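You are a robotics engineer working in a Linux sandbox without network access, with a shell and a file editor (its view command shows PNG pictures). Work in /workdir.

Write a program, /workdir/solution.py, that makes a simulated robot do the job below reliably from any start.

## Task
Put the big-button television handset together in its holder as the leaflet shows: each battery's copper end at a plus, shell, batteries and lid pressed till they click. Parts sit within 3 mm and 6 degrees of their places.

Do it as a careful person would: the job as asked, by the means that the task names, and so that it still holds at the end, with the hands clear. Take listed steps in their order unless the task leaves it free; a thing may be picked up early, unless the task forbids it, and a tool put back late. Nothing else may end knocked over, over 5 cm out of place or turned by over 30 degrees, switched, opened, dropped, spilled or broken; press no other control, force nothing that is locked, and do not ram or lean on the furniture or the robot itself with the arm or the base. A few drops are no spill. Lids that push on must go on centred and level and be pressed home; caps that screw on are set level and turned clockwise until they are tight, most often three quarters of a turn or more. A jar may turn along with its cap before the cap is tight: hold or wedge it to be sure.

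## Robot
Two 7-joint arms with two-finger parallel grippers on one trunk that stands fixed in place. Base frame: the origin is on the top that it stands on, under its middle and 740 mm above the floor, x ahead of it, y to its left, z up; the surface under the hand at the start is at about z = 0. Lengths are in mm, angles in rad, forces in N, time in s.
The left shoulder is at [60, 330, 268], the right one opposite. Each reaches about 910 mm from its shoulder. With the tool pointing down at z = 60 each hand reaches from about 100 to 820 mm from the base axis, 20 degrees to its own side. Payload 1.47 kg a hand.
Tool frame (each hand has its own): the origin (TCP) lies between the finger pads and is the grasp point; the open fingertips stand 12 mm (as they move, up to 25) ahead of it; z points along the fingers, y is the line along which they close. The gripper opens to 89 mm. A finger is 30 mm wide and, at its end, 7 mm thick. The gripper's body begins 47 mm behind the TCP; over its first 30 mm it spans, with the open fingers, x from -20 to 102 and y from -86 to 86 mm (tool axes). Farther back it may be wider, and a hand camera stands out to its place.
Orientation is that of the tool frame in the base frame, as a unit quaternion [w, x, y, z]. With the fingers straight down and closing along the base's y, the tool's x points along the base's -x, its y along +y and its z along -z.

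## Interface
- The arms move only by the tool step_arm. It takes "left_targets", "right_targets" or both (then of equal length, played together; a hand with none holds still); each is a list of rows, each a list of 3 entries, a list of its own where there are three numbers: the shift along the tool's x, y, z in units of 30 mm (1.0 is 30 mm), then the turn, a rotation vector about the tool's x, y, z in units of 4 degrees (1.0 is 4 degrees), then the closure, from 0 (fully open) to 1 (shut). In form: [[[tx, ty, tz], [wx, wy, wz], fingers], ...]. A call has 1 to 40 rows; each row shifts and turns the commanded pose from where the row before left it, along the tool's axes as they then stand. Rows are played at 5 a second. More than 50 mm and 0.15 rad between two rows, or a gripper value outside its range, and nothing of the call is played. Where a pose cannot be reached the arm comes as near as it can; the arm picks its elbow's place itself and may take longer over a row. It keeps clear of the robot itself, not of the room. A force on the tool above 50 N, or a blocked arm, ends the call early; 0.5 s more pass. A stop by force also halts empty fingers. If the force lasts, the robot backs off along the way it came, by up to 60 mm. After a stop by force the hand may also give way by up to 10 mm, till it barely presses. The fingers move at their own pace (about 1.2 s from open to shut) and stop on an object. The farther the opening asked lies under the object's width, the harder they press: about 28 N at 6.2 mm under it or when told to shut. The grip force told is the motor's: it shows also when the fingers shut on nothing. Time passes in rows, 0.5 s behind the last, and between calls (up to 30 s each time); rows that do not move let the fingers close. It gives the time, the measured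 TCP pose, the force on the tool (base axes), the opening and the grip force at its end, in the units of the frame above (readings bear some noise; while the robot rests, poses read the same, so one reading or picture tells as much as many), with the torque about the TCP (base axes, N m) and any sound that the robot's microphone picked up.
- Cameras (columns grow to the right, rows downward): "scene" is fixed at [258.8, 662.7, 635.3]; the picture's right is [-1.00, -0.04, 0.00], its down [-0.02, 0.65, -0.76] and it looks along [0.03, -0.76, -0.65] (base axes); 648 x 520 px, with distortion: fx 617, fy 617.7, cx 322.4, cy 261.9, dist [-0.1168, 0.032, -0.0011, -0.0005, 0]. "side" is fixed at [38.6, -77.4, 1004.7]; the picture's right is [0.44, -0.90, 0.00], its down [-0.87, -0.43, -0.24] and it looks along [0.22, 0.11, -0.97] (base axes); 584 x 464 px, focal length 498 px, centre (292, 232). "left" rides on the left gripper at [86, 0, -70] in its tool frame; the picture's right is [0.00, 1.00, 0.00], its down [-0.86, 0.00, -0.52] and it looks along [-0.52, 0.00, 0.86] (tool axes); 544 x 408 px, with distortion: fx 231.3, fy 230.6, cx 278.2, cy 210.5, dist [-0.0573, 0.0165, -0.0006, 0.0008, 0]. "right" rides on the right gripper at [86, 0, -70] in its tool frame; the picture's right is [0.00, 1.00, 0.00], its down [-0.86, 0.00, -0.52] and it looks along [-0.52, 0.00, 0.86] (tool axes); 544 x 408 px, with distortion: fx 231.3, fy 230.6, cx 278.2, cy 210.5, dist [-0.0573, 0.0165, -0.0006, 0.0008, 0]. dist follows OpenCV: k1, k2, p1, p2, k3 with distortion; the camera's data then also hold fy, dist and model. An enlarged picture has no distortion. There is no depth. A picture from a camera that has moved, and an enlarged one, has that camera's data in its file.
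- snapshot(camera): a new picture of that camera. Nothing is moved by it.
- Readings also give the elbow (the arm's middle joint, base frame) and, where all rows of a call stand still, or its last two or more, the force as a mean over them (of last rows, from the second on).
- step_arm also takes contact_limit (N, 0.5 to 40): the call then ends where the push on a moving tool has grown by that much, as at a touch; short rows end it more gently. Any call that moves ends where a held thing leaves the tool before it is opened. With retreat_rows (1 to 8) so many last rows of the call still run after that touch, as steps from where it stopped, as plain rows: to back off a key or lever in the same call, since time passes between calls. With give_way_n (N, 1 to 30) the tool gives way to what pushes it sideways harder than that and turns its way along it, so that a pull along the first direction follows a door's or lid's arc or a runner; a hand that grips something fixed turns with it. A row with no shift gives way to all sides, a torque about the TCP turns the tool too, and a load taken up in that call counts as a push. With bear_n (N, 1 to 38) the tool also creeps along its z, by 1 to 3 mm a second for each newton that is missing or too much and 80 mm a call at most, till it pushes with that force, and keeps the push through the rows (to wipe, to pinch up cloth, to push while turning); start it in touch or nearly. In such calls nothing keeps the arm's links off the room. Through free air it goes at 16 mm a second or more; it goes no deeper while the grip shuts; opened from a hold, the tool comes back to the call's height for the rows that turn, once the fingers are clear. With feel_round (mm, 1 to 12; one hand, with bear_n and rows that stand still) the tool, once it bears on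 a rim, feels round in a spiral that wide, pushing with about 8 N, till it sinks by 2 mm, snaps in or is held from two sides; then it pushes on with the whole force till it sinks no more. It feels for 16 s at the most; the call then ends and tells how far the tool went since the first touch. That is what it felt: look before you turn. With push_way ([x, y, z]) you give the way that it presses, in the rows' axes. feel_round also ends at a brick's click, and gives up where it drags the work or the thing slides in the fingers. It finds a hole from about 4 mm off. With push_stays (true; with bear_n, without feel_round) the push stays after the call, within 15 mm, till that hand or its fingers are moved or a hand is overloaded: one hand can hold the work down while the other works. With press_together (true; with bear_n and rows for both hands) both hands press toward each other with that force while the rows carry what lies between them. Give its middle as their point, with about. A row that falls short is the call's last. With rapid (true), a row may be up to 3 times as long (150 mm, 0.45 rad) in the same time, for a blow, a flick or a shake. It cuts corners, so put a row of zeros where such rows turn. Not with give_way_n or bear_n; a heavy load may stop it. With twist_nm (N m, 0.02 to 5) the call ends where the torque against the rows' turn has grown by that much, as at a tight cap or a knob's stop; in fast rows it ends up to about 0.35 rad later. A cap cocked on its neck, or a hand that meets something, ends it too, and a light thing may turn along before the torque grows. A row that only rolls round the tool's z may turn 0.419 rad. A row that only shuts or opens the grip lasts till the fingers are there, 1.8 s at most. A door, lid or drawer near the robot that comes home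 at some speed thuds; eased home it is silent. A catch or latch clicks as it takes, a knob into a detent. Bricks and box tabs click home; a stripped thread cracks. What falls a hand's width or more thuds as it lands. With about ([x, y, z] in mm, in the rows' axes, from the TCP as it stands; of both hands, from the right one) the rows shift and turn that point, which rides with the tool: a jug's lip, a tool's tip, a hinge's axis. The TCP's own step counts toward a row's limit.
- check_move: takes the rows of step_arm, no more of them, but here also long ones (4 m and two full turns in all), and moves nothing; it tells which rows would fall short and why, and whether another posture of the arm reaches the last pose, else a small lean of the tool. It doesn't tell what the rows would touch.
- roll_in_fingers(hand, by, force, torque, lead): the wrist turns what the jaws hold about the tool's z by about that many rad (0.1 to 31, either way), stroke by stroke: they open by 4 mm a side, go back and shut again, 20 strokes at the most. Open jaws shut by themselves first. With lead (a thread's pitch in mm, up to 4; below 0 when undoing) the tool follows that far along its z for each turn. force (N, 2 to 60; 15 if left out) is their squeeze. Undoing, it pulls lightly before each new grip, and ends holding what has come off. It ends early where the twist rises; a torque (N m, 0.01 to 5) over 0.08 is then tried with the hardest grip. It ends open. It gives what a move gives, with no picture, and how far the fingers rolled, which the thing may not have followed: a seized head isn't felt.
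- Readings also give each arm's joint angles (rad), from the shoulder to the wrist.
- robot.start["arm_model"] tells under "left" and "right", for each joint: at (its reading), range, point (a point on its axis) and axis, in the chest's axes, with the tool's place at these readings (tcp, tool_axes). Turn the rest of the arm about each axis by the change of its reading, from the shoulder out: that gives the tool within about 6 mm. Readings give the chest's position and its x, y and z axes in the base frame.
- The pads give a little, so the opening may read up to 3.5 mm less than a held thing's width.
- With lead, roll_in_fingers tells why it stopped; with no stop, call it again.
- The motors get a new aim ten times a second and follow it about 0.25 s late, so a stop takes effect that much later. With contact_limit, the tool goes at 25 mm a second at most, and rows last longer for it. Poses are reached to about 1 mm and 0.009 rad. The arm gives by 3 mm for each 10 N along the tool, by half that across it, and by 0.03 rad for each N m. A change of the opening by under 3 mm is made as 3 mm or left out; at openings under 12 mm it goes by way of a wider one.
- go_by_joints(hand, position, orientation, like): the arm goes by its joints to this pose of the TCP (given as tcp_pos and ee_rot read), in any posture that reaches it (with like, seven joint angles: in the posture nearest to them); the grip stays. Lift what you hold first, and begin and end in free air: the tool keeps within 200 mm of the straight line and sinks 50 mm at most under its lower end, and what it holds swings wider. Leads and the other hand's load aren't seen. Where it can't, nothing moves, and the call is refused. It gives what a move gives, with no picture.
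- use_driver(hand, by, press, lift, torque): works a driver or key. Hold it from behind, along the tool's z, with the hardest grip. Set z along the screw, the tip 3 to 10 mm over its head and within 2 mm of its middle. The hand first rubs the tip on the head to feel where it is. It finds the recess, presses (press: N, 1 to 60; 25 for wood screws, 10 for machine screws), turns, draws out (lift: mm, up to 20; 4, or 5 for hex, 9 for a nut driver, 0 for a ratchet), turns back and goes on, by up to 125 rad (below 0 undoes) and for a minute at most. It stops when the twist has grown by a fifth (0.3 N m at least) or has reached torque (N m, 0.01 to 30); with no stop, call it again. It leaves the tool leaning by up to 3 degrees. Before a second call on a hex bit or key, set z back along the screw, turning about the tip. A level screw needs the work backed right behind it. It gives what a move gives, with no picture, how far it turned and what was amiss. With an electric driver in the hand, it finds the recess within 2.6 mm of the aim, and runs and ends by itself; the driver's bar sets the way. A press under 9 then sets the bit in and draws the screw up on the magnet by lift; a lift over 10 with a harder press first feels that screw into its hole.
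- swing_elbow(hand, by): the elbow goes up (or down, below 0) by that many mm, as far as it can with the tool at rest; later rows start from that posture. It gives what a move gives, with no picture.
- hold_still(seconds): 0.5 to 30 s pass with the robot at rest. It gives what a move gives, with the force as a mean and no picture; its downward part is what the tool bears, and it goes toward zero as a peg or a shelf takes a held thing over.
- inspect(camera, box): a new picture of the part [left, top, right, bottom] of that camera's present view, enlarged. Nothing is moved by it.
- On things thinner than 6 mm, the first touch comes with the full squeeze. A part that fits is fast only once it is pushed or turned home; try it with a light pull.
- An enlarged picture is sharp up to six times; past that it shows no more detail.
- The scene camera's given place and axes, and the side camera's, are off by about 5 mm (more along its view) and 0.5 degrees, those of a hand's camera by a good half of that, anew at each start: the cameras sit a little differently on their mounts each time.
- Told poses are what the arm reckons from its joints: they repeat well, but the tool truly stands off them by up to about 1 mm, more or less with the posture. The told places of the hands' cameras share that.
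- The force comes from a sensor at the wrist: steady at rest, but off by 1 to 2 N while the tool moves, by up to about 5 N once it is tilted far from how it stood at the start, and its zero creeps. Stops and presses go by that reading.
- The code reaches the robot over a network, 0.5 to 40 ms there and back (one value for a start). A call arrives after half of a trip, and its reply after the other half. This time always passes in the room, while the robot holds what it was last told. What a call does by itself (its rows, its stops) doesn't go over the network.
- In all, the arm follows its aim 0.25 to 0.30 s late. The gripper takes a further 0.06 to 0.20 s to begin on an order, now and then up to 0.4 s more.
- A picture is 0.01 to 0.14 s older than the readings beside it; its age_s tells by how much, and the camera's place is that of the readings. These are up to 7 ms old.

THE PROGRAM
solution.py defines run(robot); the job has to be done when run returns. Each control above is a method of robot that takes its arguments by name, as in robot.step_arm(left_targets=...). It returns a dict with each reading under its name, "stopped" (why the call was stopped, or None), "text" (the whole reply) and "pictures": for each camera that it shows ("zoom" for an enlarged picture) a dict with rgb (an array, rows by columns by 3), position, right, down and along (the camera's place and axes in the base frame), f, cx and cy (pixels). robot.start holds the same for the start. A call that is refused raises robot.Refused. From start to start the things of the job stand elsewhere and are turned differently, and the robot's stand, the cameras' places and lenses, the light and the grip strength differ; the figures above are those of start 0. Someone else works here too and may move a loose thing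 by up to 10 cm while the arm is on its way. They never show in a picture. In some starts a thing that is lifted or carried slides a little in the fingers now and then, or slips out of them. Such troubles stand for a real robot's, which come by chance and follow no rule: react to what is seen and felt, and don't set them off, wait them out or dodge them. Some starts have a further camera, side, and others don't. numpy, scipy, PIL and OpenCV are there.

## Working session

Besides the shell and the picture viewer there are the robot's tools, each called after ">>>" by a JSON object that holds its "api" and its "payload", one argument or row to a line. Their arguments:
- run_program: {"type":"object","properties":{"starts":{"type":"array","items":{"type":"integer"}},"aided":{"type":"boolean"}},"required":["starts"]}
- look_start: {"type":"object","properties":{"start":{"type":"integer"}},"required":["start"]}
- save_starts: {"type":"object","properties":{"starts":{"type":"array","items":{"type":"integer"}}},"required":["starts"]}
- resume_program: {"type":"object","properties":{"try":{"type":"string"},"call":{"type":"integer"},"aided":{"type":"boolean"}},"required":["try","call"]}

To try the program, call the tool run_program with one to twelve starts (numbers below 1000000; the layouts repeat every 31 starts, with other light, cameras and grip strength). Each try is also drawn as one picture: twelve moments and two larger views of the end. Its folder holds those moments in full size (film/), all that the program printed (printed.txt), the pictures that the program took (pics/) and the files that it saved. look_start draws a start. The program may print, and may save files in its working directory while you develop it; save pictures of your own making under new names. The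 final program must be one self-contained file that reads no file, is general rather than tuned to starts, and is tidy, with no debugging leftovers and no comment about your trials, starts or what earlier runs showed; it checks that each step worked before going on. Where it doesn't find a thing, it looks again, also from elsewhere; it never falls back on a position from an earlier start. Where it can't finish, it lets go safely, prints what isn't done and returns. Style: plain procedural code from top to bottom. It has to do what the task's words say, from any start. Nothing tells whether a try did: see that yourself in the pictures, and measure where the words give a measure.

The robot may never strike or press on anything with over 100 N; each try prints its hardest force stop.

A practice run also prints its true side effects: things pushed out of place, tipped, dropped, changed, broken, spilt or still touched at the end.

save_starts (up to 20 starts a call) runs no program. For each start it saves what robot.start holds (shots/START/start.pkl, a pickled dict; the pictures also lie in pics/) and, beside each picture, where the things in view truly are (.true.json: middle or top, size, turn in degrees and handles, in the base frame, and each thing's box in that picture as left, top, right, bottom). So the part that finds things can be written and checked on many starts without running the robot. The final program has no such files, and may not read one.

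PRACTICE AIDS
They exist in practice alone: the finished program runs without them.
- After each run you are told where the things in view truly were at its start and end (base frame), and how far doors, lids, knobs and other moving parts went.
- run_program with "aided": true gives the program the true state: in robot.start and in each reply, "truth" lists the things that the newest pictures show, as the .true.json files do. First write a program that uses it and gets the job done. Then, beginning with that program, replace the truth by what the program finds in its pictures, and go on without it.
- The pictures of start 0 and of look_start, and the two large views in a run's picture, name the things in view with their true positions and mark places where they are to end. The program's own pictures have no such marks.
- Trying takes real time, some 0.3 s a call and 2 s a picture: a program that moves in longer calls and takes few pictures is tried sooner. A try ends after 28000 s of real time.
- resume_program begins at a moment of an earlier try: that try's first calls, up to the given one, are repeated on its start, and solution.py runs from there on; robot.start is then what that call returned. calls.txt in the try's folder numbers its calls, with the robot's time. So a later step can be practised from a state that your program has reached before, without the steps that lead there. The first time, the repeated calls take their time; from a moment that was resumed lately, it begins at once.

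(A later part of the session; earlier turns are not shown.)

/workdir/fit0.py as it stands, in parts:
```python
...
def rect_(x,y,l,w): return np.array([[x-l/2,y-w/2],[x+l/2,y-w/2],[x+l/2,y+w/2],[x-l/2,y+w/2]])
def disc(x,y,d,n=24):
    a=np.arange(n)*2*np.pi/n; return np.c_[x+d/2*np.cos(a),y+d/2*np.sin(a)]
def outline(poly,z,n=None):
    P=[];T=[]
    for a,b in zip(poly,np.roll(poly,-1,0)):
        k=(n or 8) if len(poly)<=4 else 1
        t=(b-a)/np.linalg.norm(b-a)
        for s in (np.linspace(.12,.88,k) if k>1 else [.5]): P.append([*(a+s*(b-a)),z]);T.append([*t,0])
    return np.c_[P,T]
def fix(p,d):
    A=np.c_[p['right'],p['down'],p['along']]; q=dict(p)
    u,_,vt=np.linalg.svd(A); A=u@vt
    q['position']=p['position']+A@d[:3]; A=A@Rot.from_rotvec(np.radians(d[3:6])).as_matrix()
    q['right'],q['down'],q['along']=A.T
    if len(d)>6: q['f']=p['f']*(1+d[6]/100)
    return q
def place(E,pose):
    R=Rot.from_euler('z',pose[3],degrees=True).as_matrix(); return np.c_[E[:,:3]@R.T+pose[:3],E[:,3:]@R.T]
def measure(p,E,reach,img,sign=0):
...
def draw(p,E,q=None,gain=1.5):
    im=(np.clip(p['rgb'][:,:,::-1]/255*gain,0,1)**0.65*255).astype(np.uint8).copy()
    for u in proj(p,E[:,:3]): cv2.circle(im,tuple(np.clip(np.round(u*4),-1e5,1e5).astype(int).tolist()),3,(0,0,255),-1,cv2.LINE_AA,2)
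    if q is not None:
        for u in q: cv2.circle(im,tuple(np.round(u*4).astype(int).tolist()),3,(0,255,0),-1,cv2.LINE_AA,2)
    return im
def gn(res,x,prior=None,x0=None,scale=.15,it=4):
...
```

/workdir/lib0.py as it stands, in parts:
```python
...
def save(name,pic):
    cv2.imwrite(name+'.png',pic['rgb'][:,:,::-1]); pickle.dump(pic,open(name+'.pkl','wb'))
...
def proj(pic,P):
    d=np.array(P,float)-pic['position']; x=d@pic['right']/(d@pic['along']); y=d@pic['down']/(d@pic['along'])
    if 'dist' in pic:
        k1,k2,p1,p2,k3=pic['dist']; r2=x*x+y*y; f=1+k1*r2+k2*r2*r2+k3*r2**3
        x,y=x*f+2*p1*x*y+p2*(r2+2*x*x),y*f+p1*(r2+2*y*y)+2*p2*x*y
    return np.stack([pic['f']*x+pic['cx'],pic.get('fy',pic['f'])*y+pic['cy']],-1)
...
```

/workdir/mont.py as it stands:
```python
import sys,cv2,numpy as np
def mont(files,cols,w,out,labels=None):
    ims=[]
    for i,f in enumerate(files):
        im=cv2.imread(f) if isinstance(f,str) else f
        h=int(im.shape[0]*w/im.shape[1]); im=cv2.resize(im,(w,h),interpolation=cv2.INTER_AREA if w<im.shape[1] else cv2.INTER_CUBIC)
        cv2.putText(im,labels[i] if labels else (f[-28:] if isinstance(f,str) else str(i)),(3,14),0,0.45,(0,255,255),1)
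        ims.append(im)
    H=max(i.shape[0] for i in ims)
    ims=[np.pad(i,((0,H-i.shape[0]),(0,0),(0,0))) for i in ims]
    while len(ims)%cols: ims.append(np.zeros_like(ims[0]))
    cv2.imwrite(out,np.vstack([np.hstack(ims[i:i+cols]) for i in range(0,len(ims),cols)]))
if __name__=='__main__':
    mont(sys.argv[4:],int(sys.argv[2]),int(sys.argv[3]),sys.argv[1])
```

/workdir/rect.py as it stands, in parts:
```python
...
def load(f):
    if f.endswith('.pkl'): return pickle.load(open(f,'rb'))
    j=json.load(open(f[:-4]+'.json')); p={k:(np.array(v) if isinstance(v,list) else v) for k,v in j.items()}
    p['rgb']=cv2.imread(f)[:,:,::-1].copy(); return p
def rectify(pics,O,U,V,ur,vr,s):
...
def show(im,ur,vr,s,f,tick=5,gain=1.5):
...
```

```bash
cd /workdir; cat > cal2.py <<'E'
from fit0 import *
import glob,sys
d='runs/006_start0/'
polys=[disc(73,11,15),disc(2,0,25)]+[rect_(40,s*12.5,27,12) for s in(1,-1)]+[rect_(x,s*12.5,13,13) for s in(1,-1) for x in(-30,-58)]
E0=np.vstack([outline(p,0) for p in polys])
def model(g,eye):
    E=E0.copy(); out=np.c_[E[:,4],-E[:,3]]; far=((eye[:2]-E[:,:2])*out).sum(1)<0
    E[far,2]-=g[0]; E[:,:2]+=out*g[1]; return E
np.set_printoptions(precision=2,suppress=True,linewidth=150)
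for h,n in(('R',8),('L',6)):
    pics=[(k,load(f'{d}{h}{k}_{i}.pkl')) for k in range(n) for i in range(3)]
    for _,p in pics:
        f=cv2.GaussianBlur(p['rgb'].astype(np.float32),(0,0),1); p['img']=f[...,0]-f[...,2]
    x=np.r_[np.zeros(7),355,-40,17,-90,0,0,np.zeros(6*n)]; x0=x.copy()
    def world(x,k,p):
        ps=x[7:11]; q=fix(p,x[:7]+np.r_[x[13+6*k:19+6*k],0]); R=Rot.from_euler('z',ps[3],degrees=True).as_matrix()
        return q,place(model(x[11:13],R.T@(p['position']-ps[:3])),ps)
    for reach in (4,3,2,1.2,1):
        M=[measure(*world(x,k,p),reach,p['img'],1) for k,p in pics]
        def res(x):
            out=[]
            for (k,p),(uv,nn,kk,c) in zip(pics,M):
                q,E=world(x,k,p); m=c>3; out.append(((proj(q,E[m,:3])-uv[m])*nn[m]).sum(1)/kk[m])
            return np.concatenate(out)
        pr=np.r_[3,3,3,.5,.5,.5,float(sys.argv[1]),99,99,99,99,[1,.3] if reach<2 else [1e-3]*2,[.25,.25,.25,.05,.05,.05]*n]
        x=gn(res,x,pr,x0,.3,1)
    print(np.median(abs(res(x))),x[:7],x[7:11],x[11:13]); print(x[13:].reshape(n,6))
    np.save(f'cal{h}.npy',x[:7])
E
python3 cal2.py 1; python3 cal2.py 0.001
```

```text
0.0432970518992521 [-2.04 -1.9   4.09  0.06 -0.04  0.19 -0.37] [354.71 -39.56  17.4  -89.95] [ 0.25 -0.03]
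[[ 0.06  0.08 -0.03 -0.02  0.02 -0.02]
 [-0.03  0.22 -0.4  -0.03  0.01 -0.02]
 [ 0.    0.2   0.05 -0.02 -0.01  0.05]
 [-0.04  0.   -0.17  0.   -0.02  0.02]
 [ 0.   -0.19  0.01  0.04 -0.    0.02]
 [-0.11 -0.13  0.01  0.02 -0.01 -0.02]
 [ 0.21 -0.06  0.2   0.    0.03 -0.02]
 [-0.11 -0.14  0.35  0.   -0.02 -0.01]]
0.03327169545761658 [ 0.19  0.74  1.14  0.16  0.34 -0.04 -0.24] [355.39 -40.34  16.86 -90.08] [ 0.24 -0.03]
[[ 0.05  0.06 -0.04 -0.01  0.02 -0.01]
 [-0.05  0.05 -0.12 -0.01 -0.   -0.  ]
 [ 0.11 -0.13  0.16  0.01  0.    0.02]
 [-0.03  0.04 -0.15 -0.01 -0.01  0.03]
 [-0.1   0.03  0.17  0.01 -0.   -0.01]
 [ 0.03 -0.06 -0.01  0.01  0.01 -0.02]]
0.04429911304728341 [-2.06 -1.99  3.48  0.05 -0.04  0.2  -0.  ] [354.7  -39.57  17.28 -89.96] [ 0.25 -0.03]
[[ 0.06  0.09 -0.28 -0.02  0.02 -0.02]
 [-0.03  0.24 -0.39 -0.03  0.   -0.02]
 [-0.    0.18  0.03 -0.02 -0.01  0.05]
 [-0.03 -0.02 -0.14  0.   -0.02  0.01]
 [ 0.   -0.19  0.04  0.04 -0.01  0.02]
 [-0.12 -0.09  0.02  0.02 -0.01 -0.02]
 [ 0.23 -0.07  0.33  0.    0.03 -0.02]
 [-0.12 -0.16  0.42  0.   -0.02 -0.01]]
0.0331946531126162 [ 0.2   0.69  0.71  0.16  0.34 -0.03 -0.  ] [355.38 -40.32  16.78 -90.09] [ 0.24 -0.03]
[[ 0.05  0.07 -0.19 -0.01  0.02 -0.01]
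 [-0.05  0.07 -0.1  -0.01 -0.   -0.  ]
 [ 0.11 -0.14  0.17  0.02  0.    0.02]
 [-0.03  0.04 -0.12 -0.01 -0.01  0.02]
 [-0.11  0.02  0.22  0.01 -0.01 -0.01]
 [ 0.02 -0.05  0.01  0.01  0.01 -0.02]]
```

```bash
cd /workdir; cat > t4.py <<'E'
from fit0 import *
import glob
d='runs/006_start0/'
cR=np.load('calR.npy')
def L(pat): return [fix(load(f),cR) for f in sorted(glob.glob(pat))]
def ax(yaw): a=np.radians(yaw); return [np.cos(a),np.sin(a),0],[np.sin(a),-np.cos(a),0]
ims=[]
ur=(-102,102);vr=(-30,30)
ims.append(show(rectify(L(d+'board0_*.pkl'),[461,-56,14],*ax(-89),ur,vr,9),ur,vr,9,None))
ims.append(show(rectify(L(d+'back0_*.pkl'),[168,-37,20],*ax(-109),ur,vr,9),ur,vr,9,None))
cv2.imwrite('v/a.png',np.vstack(ims))
E
python3 t4.py
```

```text
(no output)
```

View /workdir/v/a.png

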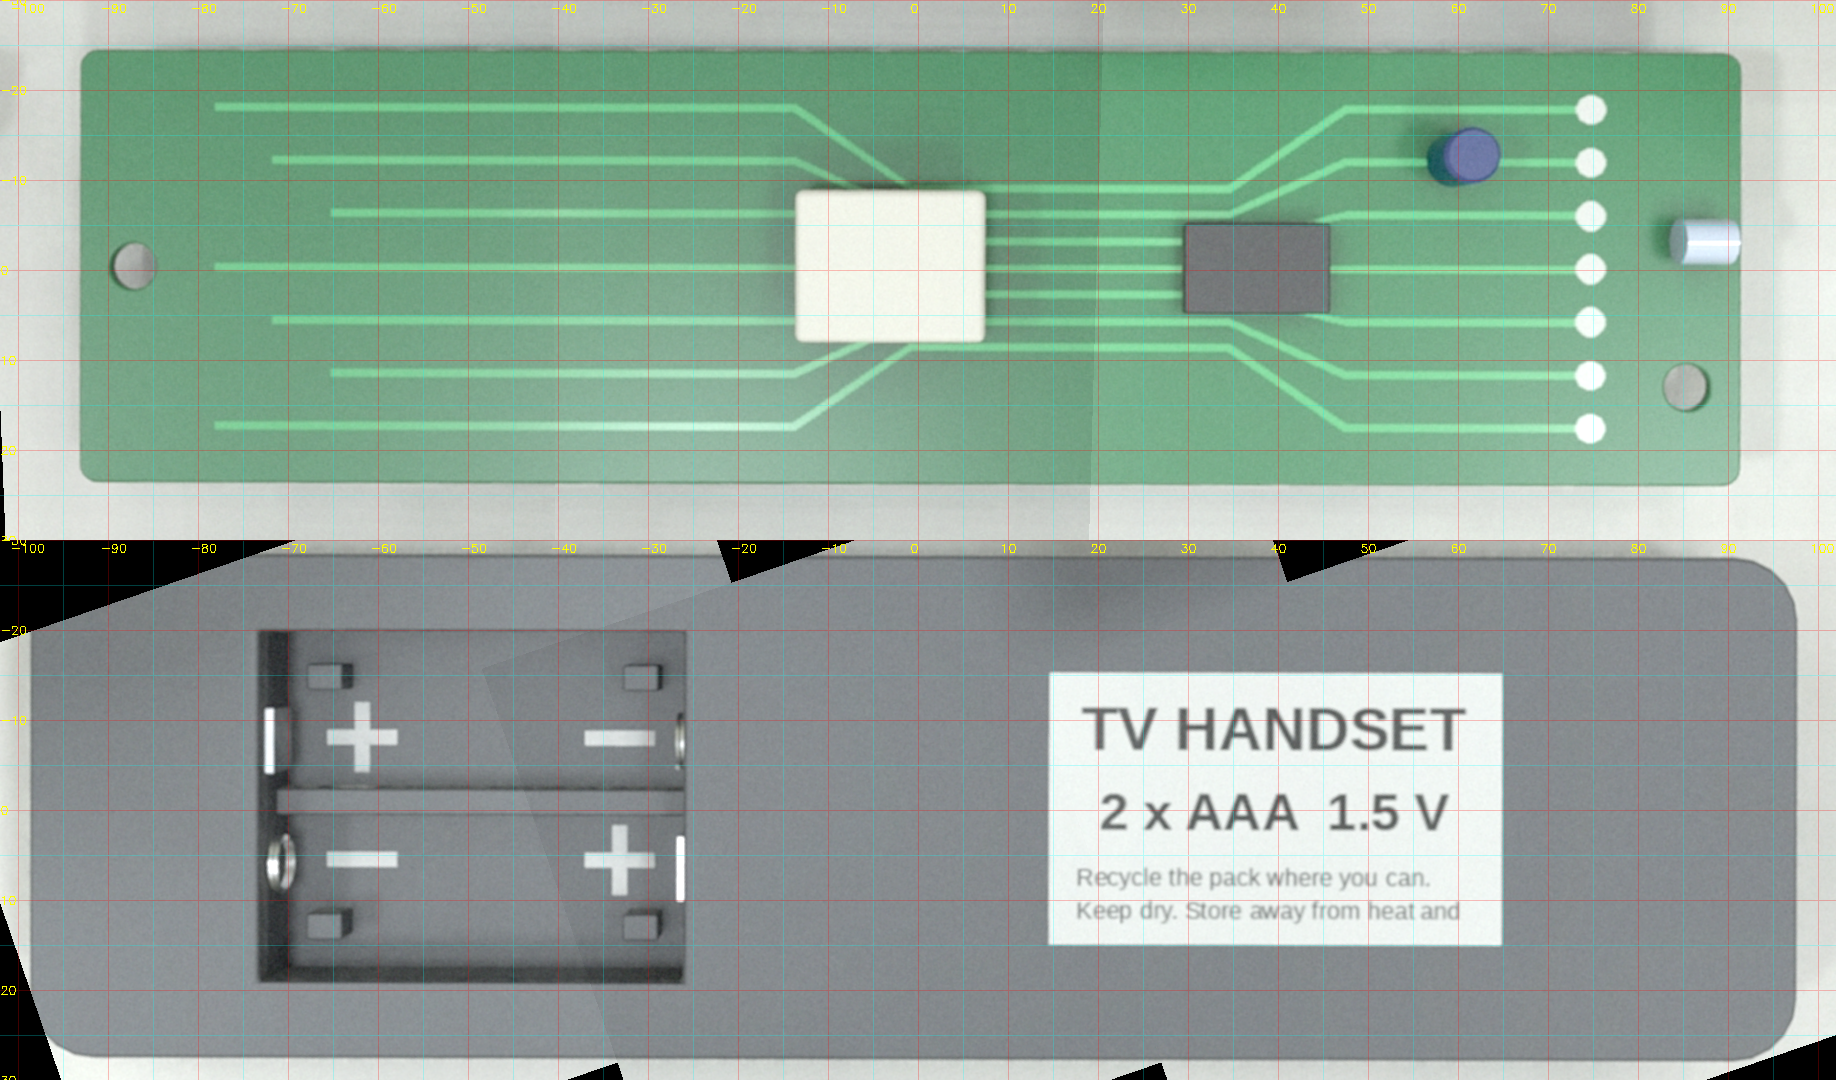

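```bash
cd /workdir; cat >> fit0.py <<'E'
def hidden(P,eye,solids,eps=.15):
    out=np.zeros(len(P),bool); D=eye-P
    for poly,z0,z1 in solids:
        if z1-z0<.3: continue
        t=np.roll(poly,-1,0)-poly; n=np.c_[t[:,1],-t[:,0],np.zeros(len(t))]; n/=np.linalg.norm(n,axis=1)[:,None]
        N=np.vstack([n,[0,0,1],[0,0,-1]]); d=np.r_[(n[:,:2]*poly).sum(1),z1,-z0]-eps
        den=D@N.T+1e-9; tt=(d-P@N.T)/den
        out|=np.maximum(np.where(den<0,tt,-np.inf).max(1),0)<np.minimum(np.where(den>0,tt,np.inf).min(1),1)
    return out
def all_edges(solids,n=10):
    E=[]
    for poly,z0,z1 in solids:
        E.append(outline(poly,z1,n))
        if z0!=z1:
            E.append(outline(poly,z0,n))
            if len(poly)==4: E.append([[*c,z0+s*(z1-z0),0,0,1] for c in poly for s in(.3,.5,.7)])
    return np.vstack(E)
def geofit(pics,model,g,pose,reaches=(2.5,1.5,1,.6,.4,.3),fixed=(),out=None,n=10,thr=2.5,zprior=.3):
    keys=list(g); views=sorted({k for k,_ in pics})
    x=np.r_[pose,list(g.values()),np.zeros(3*len(views))]; x0=x.copy(); ng=len(keys)
    for _,p in pics: p['img']=cv2.GaussianBlur(p['rgb'].astype(np.float32),(0,0),.8)
    class G: pass
    def sol(x):
        o=G(); o.__dict__=dict(zip(keys,x[4:4+ng])); return model(o)
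    def ps(x,k): i=4+ng+3*views.index(k); return x[:4]+np.r_[x[i:i+3],0]
    for j,reach in enumerate(reaches):
        so=sol(x); E0=all_edges(so,n); M=[]
        for k,p in pics:
            R=Rot.from_euler('z',x[3],degrees=True).as_matrix(); eye=R.T@(p['position']-x[:3])
            uv,nn,kk,c=measure(p,place(E0,ps(x,k)),reach,p['img']); M.append((uv,nn,kk,(c>thr)&~hidden(E0[:,:3],eye,so)))
        def res(x):
            E0=all_edges(sol(x),n)
            return np.concatenate([((proj(p,place(E0[m],ps(x,k))[:,:3])-uv[m])*nn[m]).sum(1)/kk[m] for (k,p),(uv,nn,kk,m) in zip(pics,M)])
        pr=np.r_[99,99,zprior,99,[1e-3 if (j<1 or k in fixed) else 1 for k in keys],[.05]*3*len(views)]
        x=gn(res,x,pr,x0,max(.1,reach/4),1)
    print('pose',x[:4].round(2),'med',np.median(abs(res(x))).round(3),dict(zip(keys,x[4:4+ng].round(2).tolist())))
    return [draw(p,place(all_edges(sol(x),n),ps(x,k))[m]) for (k,p),(uv,nn,kk,m) in zip(pics,M)]
E
cat > t5.py <<'E'
from fit0 import *
import glob
from mont import mont
d='runs/006_start0/'
cR=np.load('calR.npy');cL=np.load('calL.npy')
def L(pat,c): return [(f.split('/')[-1].split('_')[0],fix(load(f),c)) for f in sorted(glob.glob(d+pat))]
def rectb(g): return [(rect_(0,0,g.cl,g.cw),0,g.z1),(rect_(0,0,g.fl,g.fw),g.z1,g.z2),(rect_(0,0,g.sl,g.sw),g.z2,g.z3),(disc(0,0,g.d),g.z3,g.z3)]
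def roundb(g): return [(disc(0,0,g.cl),0,g.z1),(disc(0,0,g.fl),g.z1,g.z2),(rect_(0,0,g.sl,g.sw),g.z2,g.z3),(disc(0,0,g.d),g.z3,g.z3)]
z=dict(z1=6,z2=7.3,z3=15,d=5.3)
ims=geofit(L('sq?_0.pkl',cL),rectb,dict(cl=12,cw=12,fl=16,fw=16,sl=8,sw=8,**z),[253.3,34.7,0,92])
ims+=geofit(L('rock?_0.pkl',cL),rectb,dict(cl=26,cw=11,fl=30,fw=15,sl=14,sw=8,**z),[412.3,117.7,0,179])
ims+=geofit(L('red?_0.pkl',cL),roundb,dict(cl=14,fl=18,sl=8,sw=8,**z),[478.3,64.7,0,172])
ims+=geofit(L('big?_0.pkl',cL),roundb,dict(cl=24,fl=28,sl=12,sw=12,**z),[332.3,150.7,0,-110])
mont([i[40:370,100:450] for i in ims],6,310,'v/a.png')
E
time python3 t5.py
```

```text
pose [253.26  34.34   0.92  91.56] med 0.022 {'cl': 12.01, 'cw': 12.06, 'fl': 15.99, 'fw': 16.03, 'sl': 8.04, 'sw': 8.02, 'z1': 6.48, 'z2': 6.78, 'z3': 14.68, 'd': 5.34}
pose [ 4.1264e+02  1.1701e+02 -9.0000e-02  1.7902e+02] med 0.026 {'cl': 26.0, 'cw': 11.1, 'fl': 29.99, 'fw': 15.03, 'sl': 14.04, 'sw': 8.06, 'z1': 7.83, 'z2': 7.84, 'z3': 15.55, 'd': 5.36}
pose [4.7868e+02 6.4200e+01 2.3000e-01 1.7138e+02] med 0.027 {'cl': 13.62, 'fl': 18.04, 'sl': 8.03, 'sw': 8.03, 'z1': 6.05, 'z2': 7.56, 'z3': 14.98, 'd': 5.35}
pose [ 3.3208e+02  1.5072e+02  1.6000e-01 -1.0946e+02] med 0.033 {'cl': 22.97, 'fl': 28.05, 'sl': 11.39, 'sw': 11.21, 'z1': 7.17, 'z2': 7.14, 'z3': 15.43, 'd': 5.34}
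real	0m2.306s
user	0m2.289s
sys	0m0.109s
```

View /workdir/v/a.png

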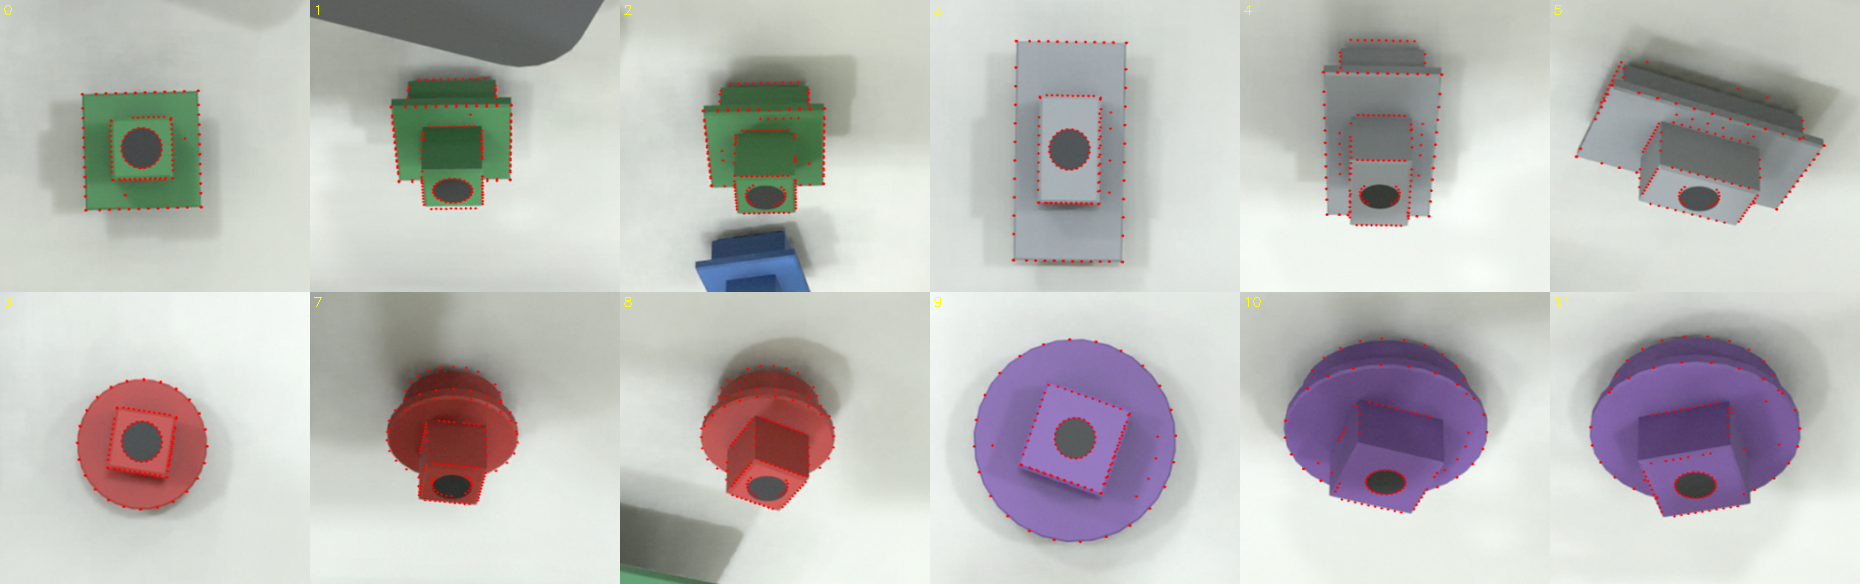

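```bash
cd /workdir; cat > t5.py <<'E'
from fit0 import *
import glob
from mont import mont
np.set_printoptions(suppress=True)
d='runs/006_start0/'
cR=np.load('calR.npy');cL=np.load('calL.npy')
def L(pat,c,d=d): return [(f.split('/')[-1].split('_')[0],fix(load(f),c)) for f in sorted(glob.glob(d+pat))]
def rectb(g): return [(rect_(0,0,g.cl,g.cw),0,g.z1),(rect_(0,0,g.fl,g.fw),g.z1,g.z2),(rect_(0,0,g.sl,g.sw),g.z2,g.z3),(disc(0,0,g.d),g.z3,g.z3)]
def roundb(g): return [(disc(0,0,g.cl),0,g.z1),(disc(0,0,g.fl),g.z1,g.z2),(rect_(0,0,g.sl,g.sw),g.z2,g.z3),(disc(0,0,g.d),g.z3,g.z3)]
z=dict(z1=6,z2=7.5,z3=15.4,d=5.35); rr=dict(reaches=(.5,.4,.3,.3,.3))
geofit(L('sq?_0.pkl',cL),rectb,dict(cl=12,cw=12,fl=16,fw=16,sl=8,sw=8,**z),[253.26,34.34,0.2,91.56],**rr)
geofit(L('rock?_0.pkl',cL),rectb,dict(cl=26,cw=11,fl=30,fw=15,sl=14,sw=8,**z),[412.64,117,0,179],**rr)
geofit(L('red?_0.pkl',cL),roundb,dict(cl=14,fl=18,sl=8,sw=8,**z),[478.68,64.2,0,171.4],**rr)
geofit(L('big?_0.pkl',cL),roundb,dict(cl=24,fl=28,sl=12,sw=12,**z),[332.08,150.72,0,-109.5],**rr)
def shell(g):
    s=[(rect_(0,0,190,50),g.zw,g.zw),(rect_(0,0,g.hl,g.hw),g.zh,g.zh)]
    for x,y in((86,-13),(-86,0)): s+=[(disc(x,y,g.pd),17,g.zp),(disc(x,y,g.pin),g.zp,g.zpin),(disc(x,y,g.tip),g.zt,g.zt)]
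    for x in(g.r0,g.r1):
        for k in(1,-1): s.append((rect_(x,k*g.ry,g.rl,g.rw),17,g.zr))
    return s
ims=geofit(L('R[1-7]_?.pkl',cR),shell,dict(zw=23.5,hl=220,hw=80,zh=21,pd=8,zp=27,pin=4,zpin=32,tip=2.2,zt=33.3,r0=2,r1=-80,ry=23,rl=6,rw=4,zr=27),[354.7,-39.57,0.28,-89.96],zprior=.01,n=20)
o=ims[-3:]
def board(g): return [(rect_(0,0,g.l,g.w),12,g.z),(disc(g.x1,g.y1,g.d),g.z,g.z),(disc(g.x2,0,g.d),g.z,g.z),(rect_(g.bx,0,g.bl,g.bw),g.z,g.bz)]+[(disc(g.px,k*g.py,g.pd),g.z,g.z) for k in range(-3,4)]
ims=geofit(L('board?_?.pkl',cR),board,dict(l=184,w=48,z=13.6,x1=86,y1=-13,x2=-86,d=5,bx=-2,bl=20,bw=16,bz=22.6,px=75.6,py=5.9,pd=3.3),[461,-55.3,0,-89],n=20)
o+=ims[3:6]
def back(g):
    s=[(rect_(0,0,g.l,g.w),g.z0,g.z),(rect_(g.lx,0,g.ll,g.lw),g.z,g.z),(rect_(g.bx,0,g.bl,g.bw),g.z,g.z),(rect_(g.bx,0,g.bl,g.dw),g.zf,g.zd)]
    for k in(1,-1):
        s+=[(rect_(g.bx+j*g.mx,k*g.my,8,1.8),g.zf,g.zf) for j in(1,-1)]+[(rect_(g.bx-k*g.mx,k*g.my,1.8,8),g.zf,g.zf)]
        s+=[(rect_(g.bx+j*g.gx,k*g.gy,g.gl,g.gw),g.zf,g.zg) for j in(1,-1)]
    return s
ims=geofit(L('back?_?.pkl',cR),back,dict(l=196,w=56,z0=1,z=20,lx=40,ll=50,lw=30,bx=-49.5,bl=47,bw=39,dw=3,zf=8,zd=14,mx=15,my=7.25,gx=18,gy=14.3,gl=4,gw=3,zg=14),[168,-37,0,-109],n=20,reaches=(2,2,1.5,1,.6,.4,.3))
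o+=[ims[0],ims[3],ims[6]]
def lid(g): return [(rect_(0,0,g.l,g.w),g.z0,g.z)]+[(rect_(0,k*g.sy,g.sl,1.5),g.zs,g.z0) for k in(1,-1)]
o+=geofit(L('lid?_?.pkl',cR),lid,dict(l=55,w=45,z0=20,z=22,sy=18.3,sl=46,zs=14),[411,-213.5,0,-91],n=20)
mont(o,3,544,'v/a.png')
E
time python3 t5.py
```

```text
pose [253.26  34.35   0.38  91.53] med 0.026 {'cl': 12.06, 'cw': 12.05, 'fl': 16.04, 'fw': 16.04, 'sl': 8.05, 'sw': 8.02, 'z1': 5.81, 'z2': 7.32, 'z3': 15.25, 'd': 5.34}
pose [412.63 117.02  -0.09 179.03] med 0.029 {'cl': 25.98, 'cw': 11.07, 'fl': 29.99, 'fw': 15.08, 'sl': 14.05, 'sw': 8.06, 'z1': 6.6, 'z2': 7.85, 'z3': 15.56, 'd': 5.36}
pose [478.68  64.21   0.22 171.39] med 0.029 {'cl': 13.61, 'fl': 18.05, 'sl': 8.03, 'sw': 8.03, 'z1': 6.06, 'z2': 7.27, 'z3': 14.99, 'd': 5.35}
pose [ 332.08  150.7     0.08 -109.68] med 0.035 {'cl': 23.48, 'fl': 28.1, 'sl': 12.05, 'sw': 12.07, 'z1': 6.07, 'z2': 7.26, 'z3': 15.02, 'd': 5.37}
pose [354.75 -39.55   0.29 -89.96] med 0.06 {'zw': 23.1, 'hl': 221.69, 'hw': 82.25, 'zh': 21.69, 'pd': 7.85, 'zp': 27.38, 'pin': 4.06, 'zpin': 32.32, 'tip': 1.97, 'zt': 33.29, 'r0': 1.94, 'r1': -80.12, 'ry': 22.76, 'rl': 5.91, 'rw': 3.22, 'zr': 27.01}
pose [461.13 -55.14   1.36 -89.07] med 0.033 {'l': 183.8, 'w': 48.1, 'z': 13.26, 'x1': 85.72, 'y1': -13.05, 'x2': -85.7, 'd': 4.67, 'bx': -2.07, 'bl': 19.93, 'bw': 15.95, 'bz': 21.75, 'px': 75.28, 'py': 5.89, 'pd': 3.26}
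pose [ 168.36  -36.83    0.01 -109.21] med 0.023 {'l': 194.78, 'w': 55.6, 'z0': 0.0, 'z': 21.08, 'lx': 39.73, 'll': 50.12, 'lw': 30.09, 'bx': -48.81, 'bl': 46.98, 'bw': 39.21, 'dw': 3.0, 'zf': 8.0, 'zd': 14.0, 'mx': 15.0, 'my': 7.25, 'gx': 18.0, 'gy': 14.3, 'gl': 4.0, 'gw': 3.0, 'zg': 14.0}
pose [ 412.4  -213.61    0.11  -91.29] med 0.024 {'l': 54.72, 'w': 45.06, 'z0': 19.38, 'z': 22.65, 'sy': 17.8, 'sl': 46.84, 'zs': 15.17}
real	0m9.866s
user	0m10.363s
sys	0m0.226s
```

View /workdir/v/a.png

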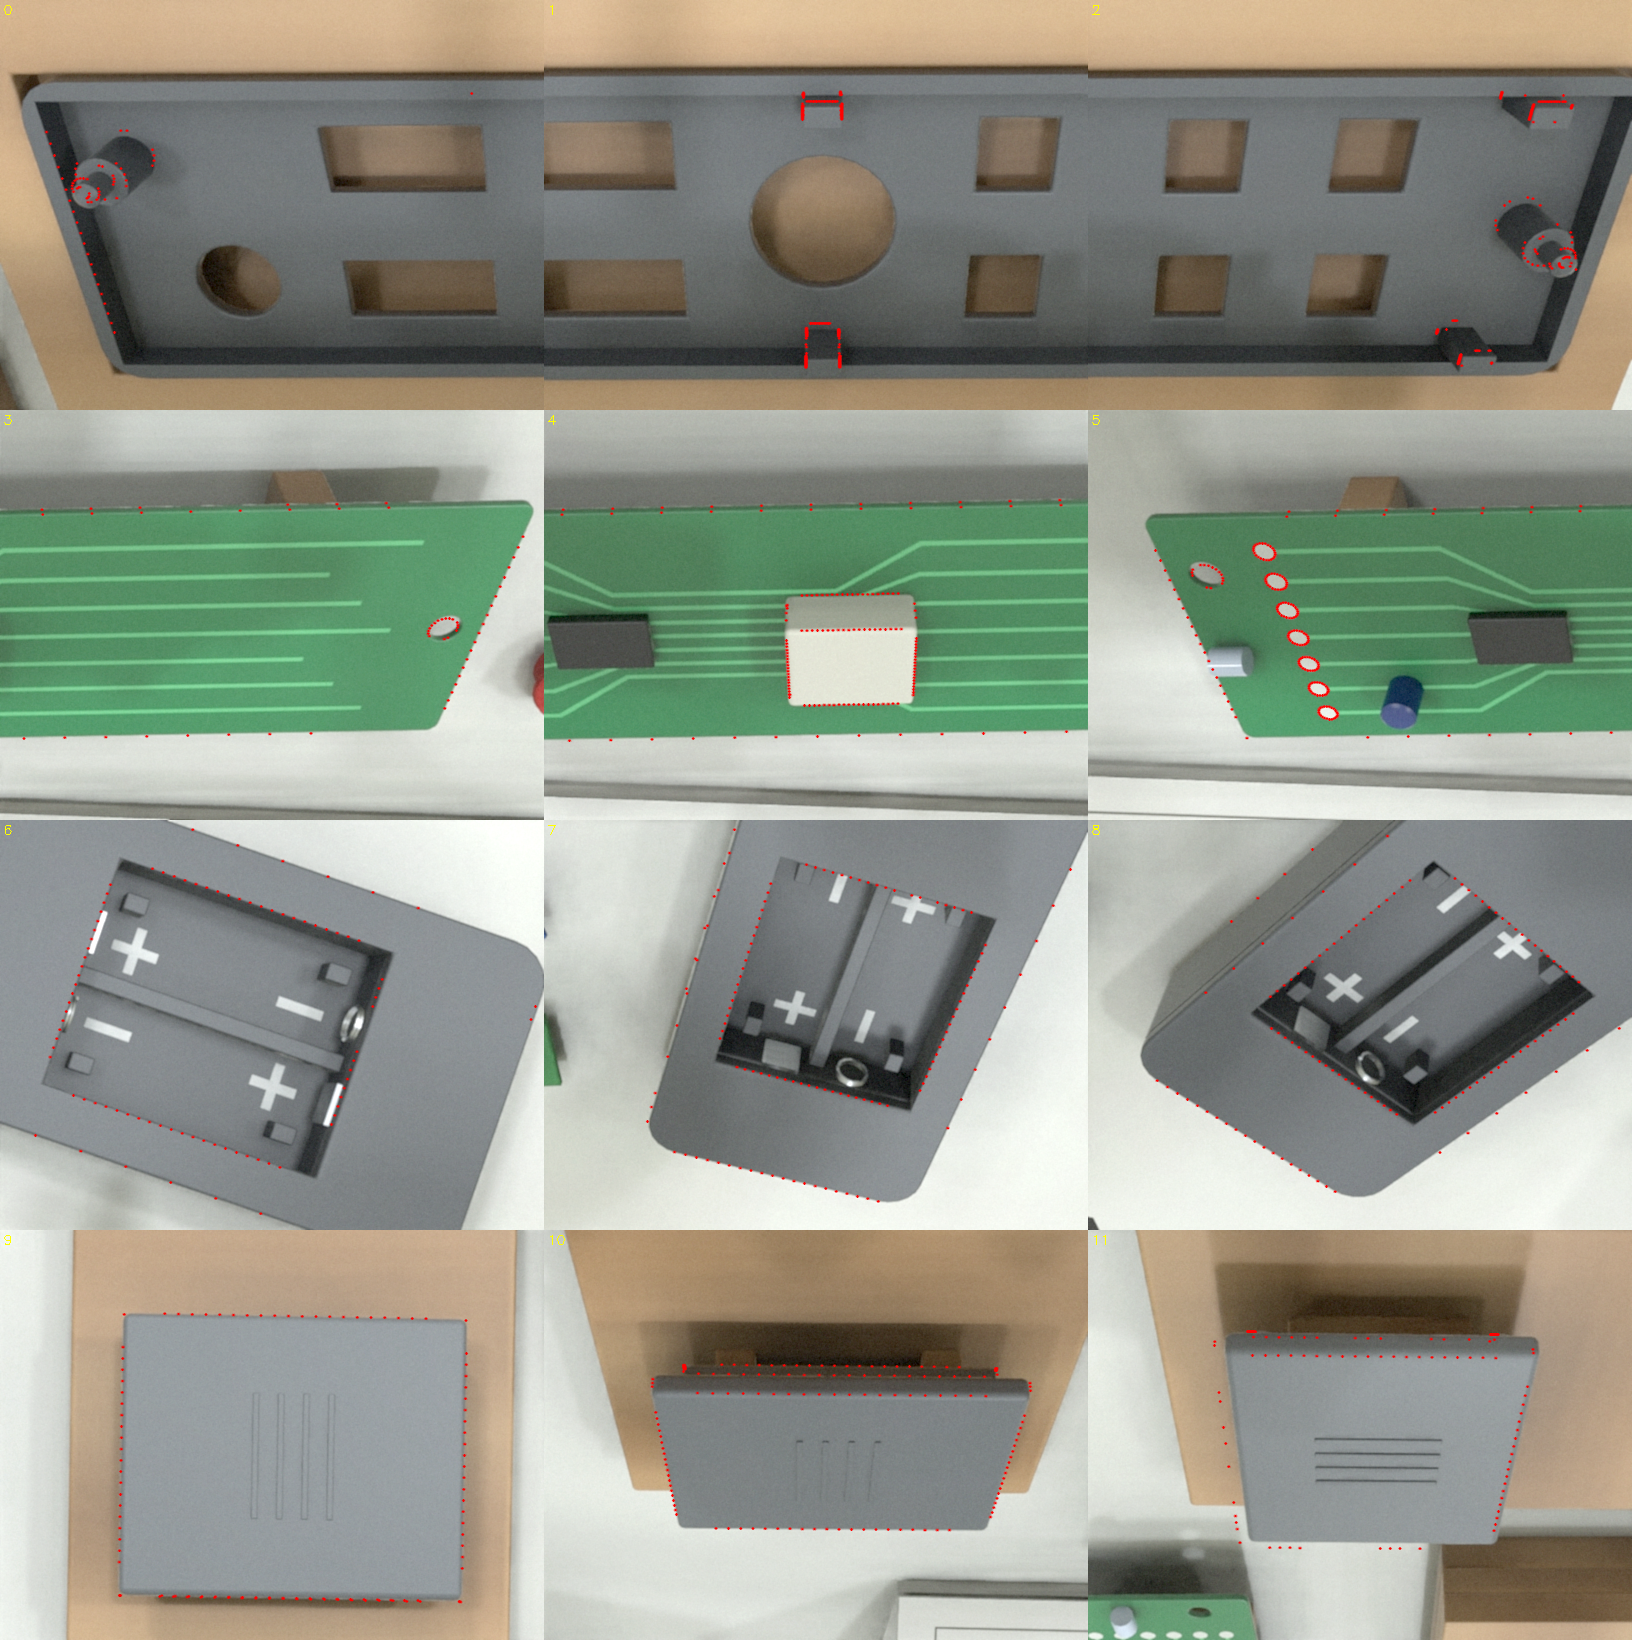

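```bash
cd /workdir; cat > truth.py <<'E'
import json,glob,numpy as np
GUESS={11:(305,10),13:(305,-90),14:(305,-90),18:(355,-140),21:(355,-140),26:(305,10)}
def things(s):
    th={}
    for f in glob.glob(f'shots/{s%31}/pics/*.true.json'):
        for t in json.load(open(f))['things']: th[(t['name'],tuple(t['centre']))]=t
    return list(th.values())
def bench(s):
    for t in things(s):
        if 'front' in t['name']: return np.array(t['centre'][:2]),t['yaw']
    return np.array(GUESS[s%31],float),-90.
if __name__=='__main__':
    D={}
    for s in range(31):
        c,y=bench(s); a=np.radians(y); R=np.array([[np.cos(a),np.sin(a)],[-np.sin(a),np.cos(a)]])
        for t in things(s):
            q=R@(np.array(t['centre'][:2])-c); D.setdefault(t['name'],[]).append([*q,t['centre'][2],(t['yaw']-y+180)%360-180,*t['size'],min(np.hypot(t['centre'][0]-60,t['centre'][1]-k) for k in(330,-330)),np.hypot(*t['centre'][:2])])
    np.set_printoptions(precision=0,suppress=True,linewidth=150)
    for k,v in D.items(): v=np.array(v); print(k,len(v),'\n   ',v.min(0),'\n   ',v.max(0))
    print(np.array(D['handset back shell'])[:,3])
E
python3 truth.py
cat > t6.py <<'E'
from fit0 import *
import glob
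from mont import mont
np.set_printoptions(suppress=True)
d='runs/006_start0/'
cR=np.load('calR.npy')
def L(pat,c,d=d): return [(f.split('/')[-1].split('_')[0],fix(load(f),c)) for f in sorted(glob.glob(d+pat))]
def ax(yaw): a=np.radians(yaw); return [np.cos(a),np.sin(a),0],[np.sin(a),-np.cos(a),0]
ur=(-80,-18);vr=(-24,24); rows=[]
for z in (8.5,14,20.3):
    rows.append(np.hstack([show(rectify([p for _,p in L(f'back{k}_*.pkl',cR)][::-1],[168.36,-36.83,z],*ax(-109.21),ur,vr,9),ur,vr,9,None) for k in range(3)]))
cv2.imwrite('v/a.png',np.vstack(rows))
E
python3 t6.py
```

```text
round button 31 
    [-235.  -37.    8. -179.   18.   18.   15.  240.  348.] 
    [-60. 138.   8. 167.  18.  18.  15. 530. 606.]
rocker button 62 
    [-315. -246.    8. -168.   30.   15.   15.  140.   74.] 
    [-77. 143.   8. 164.  30.  15.  15. 482. 585.]
big round button 31 
    [-199. -166.    8. -149.   28.   28.   15.  250.  187.] 
    [-52.  97.   8. 150.  28.  28.  15. 473. 532.]
square button 124 
    [-322. -231.    8. -180.   16.   16.   15.  155.  143.] 
    [ 47. 214.   8. 176.  16.  16.  15. 510. 633.]
circuit board 31 
    [-51.  83.  17.  -7. 184.  48.  10. 330. 409.] 
    [ 59. 119.  17.   7. 184.  48.  10. 609. 732.]
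handset back shell 31 
    [ -89. -236.   10. -171.  196.   56.   20.  186.  128.] 
    [ 126. -139.   10.  179.  196.   56.   20.  572.  765.]
copper-ended battery 62 
    [  72. -221.    5. -174.   44.   10.   10.  117.  195.] 
    [282.  91.  13. 173.  44.  10.  10. 717. 925.]
battery lid 31 
    [162. -58.  18. -16.  55.  45.   8. 263. 367.] 
    [239. 109.  18.  18.  55.  45.   8. 683. 880.]
handset leaflet 24 
    [-88. 246. 133.  -4. 420. 193. 265. 372. 554.] 
    [ 36. 275. 133.   3. 420. 193. 265. 721. 790.]
handset front shell 25 
    [  0.   0.  24.   0. 196.  56.  19. 389. 357.] 
    [  0.   0.  24.   0. 196.  56.  19. 540. 707.]
battery rest 16 
    [164. -75.   9. -13.  76. 170.  18. 220. 374.] 
    [234.  48.   9.  12.  76. 170.  18. 636. 830.]
router 9 
    [298. 219.  80.   0.  62. 150. 160. 466. 598.] 
    [298. 219.  80.   0.  62. 150. 160. 525. 722.]
ribbed rest 13 
    [-36.  90.   6.  -5. 128.  44.  12. 330. 410.] 
    [ 54. 119.   6.   6. 128.  44.  12. 580. 700.]
disc player 1 
    [422. 219.  43.   0. 160. 150.  85. 498. 733.] 
    [422. 219.  43.   0. 160. 150.  85. 498. 733.]
video plug 3 
    [313.  52.   6.   0.  20.  12.  49. 307. 539.] 
    [313.  53.   6.   0.  20.  12.  49. 368. 609.]
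[ -19.   13. -165.  -20.  -42.  172.  163.   28.   -3.   66.   27.   22.  138.   63.   94.    8. -171. -153.  104.  119.  154.   87.    9. -111.
 -169.  -10.   -8.  -59.  146.   13.  179.]
```

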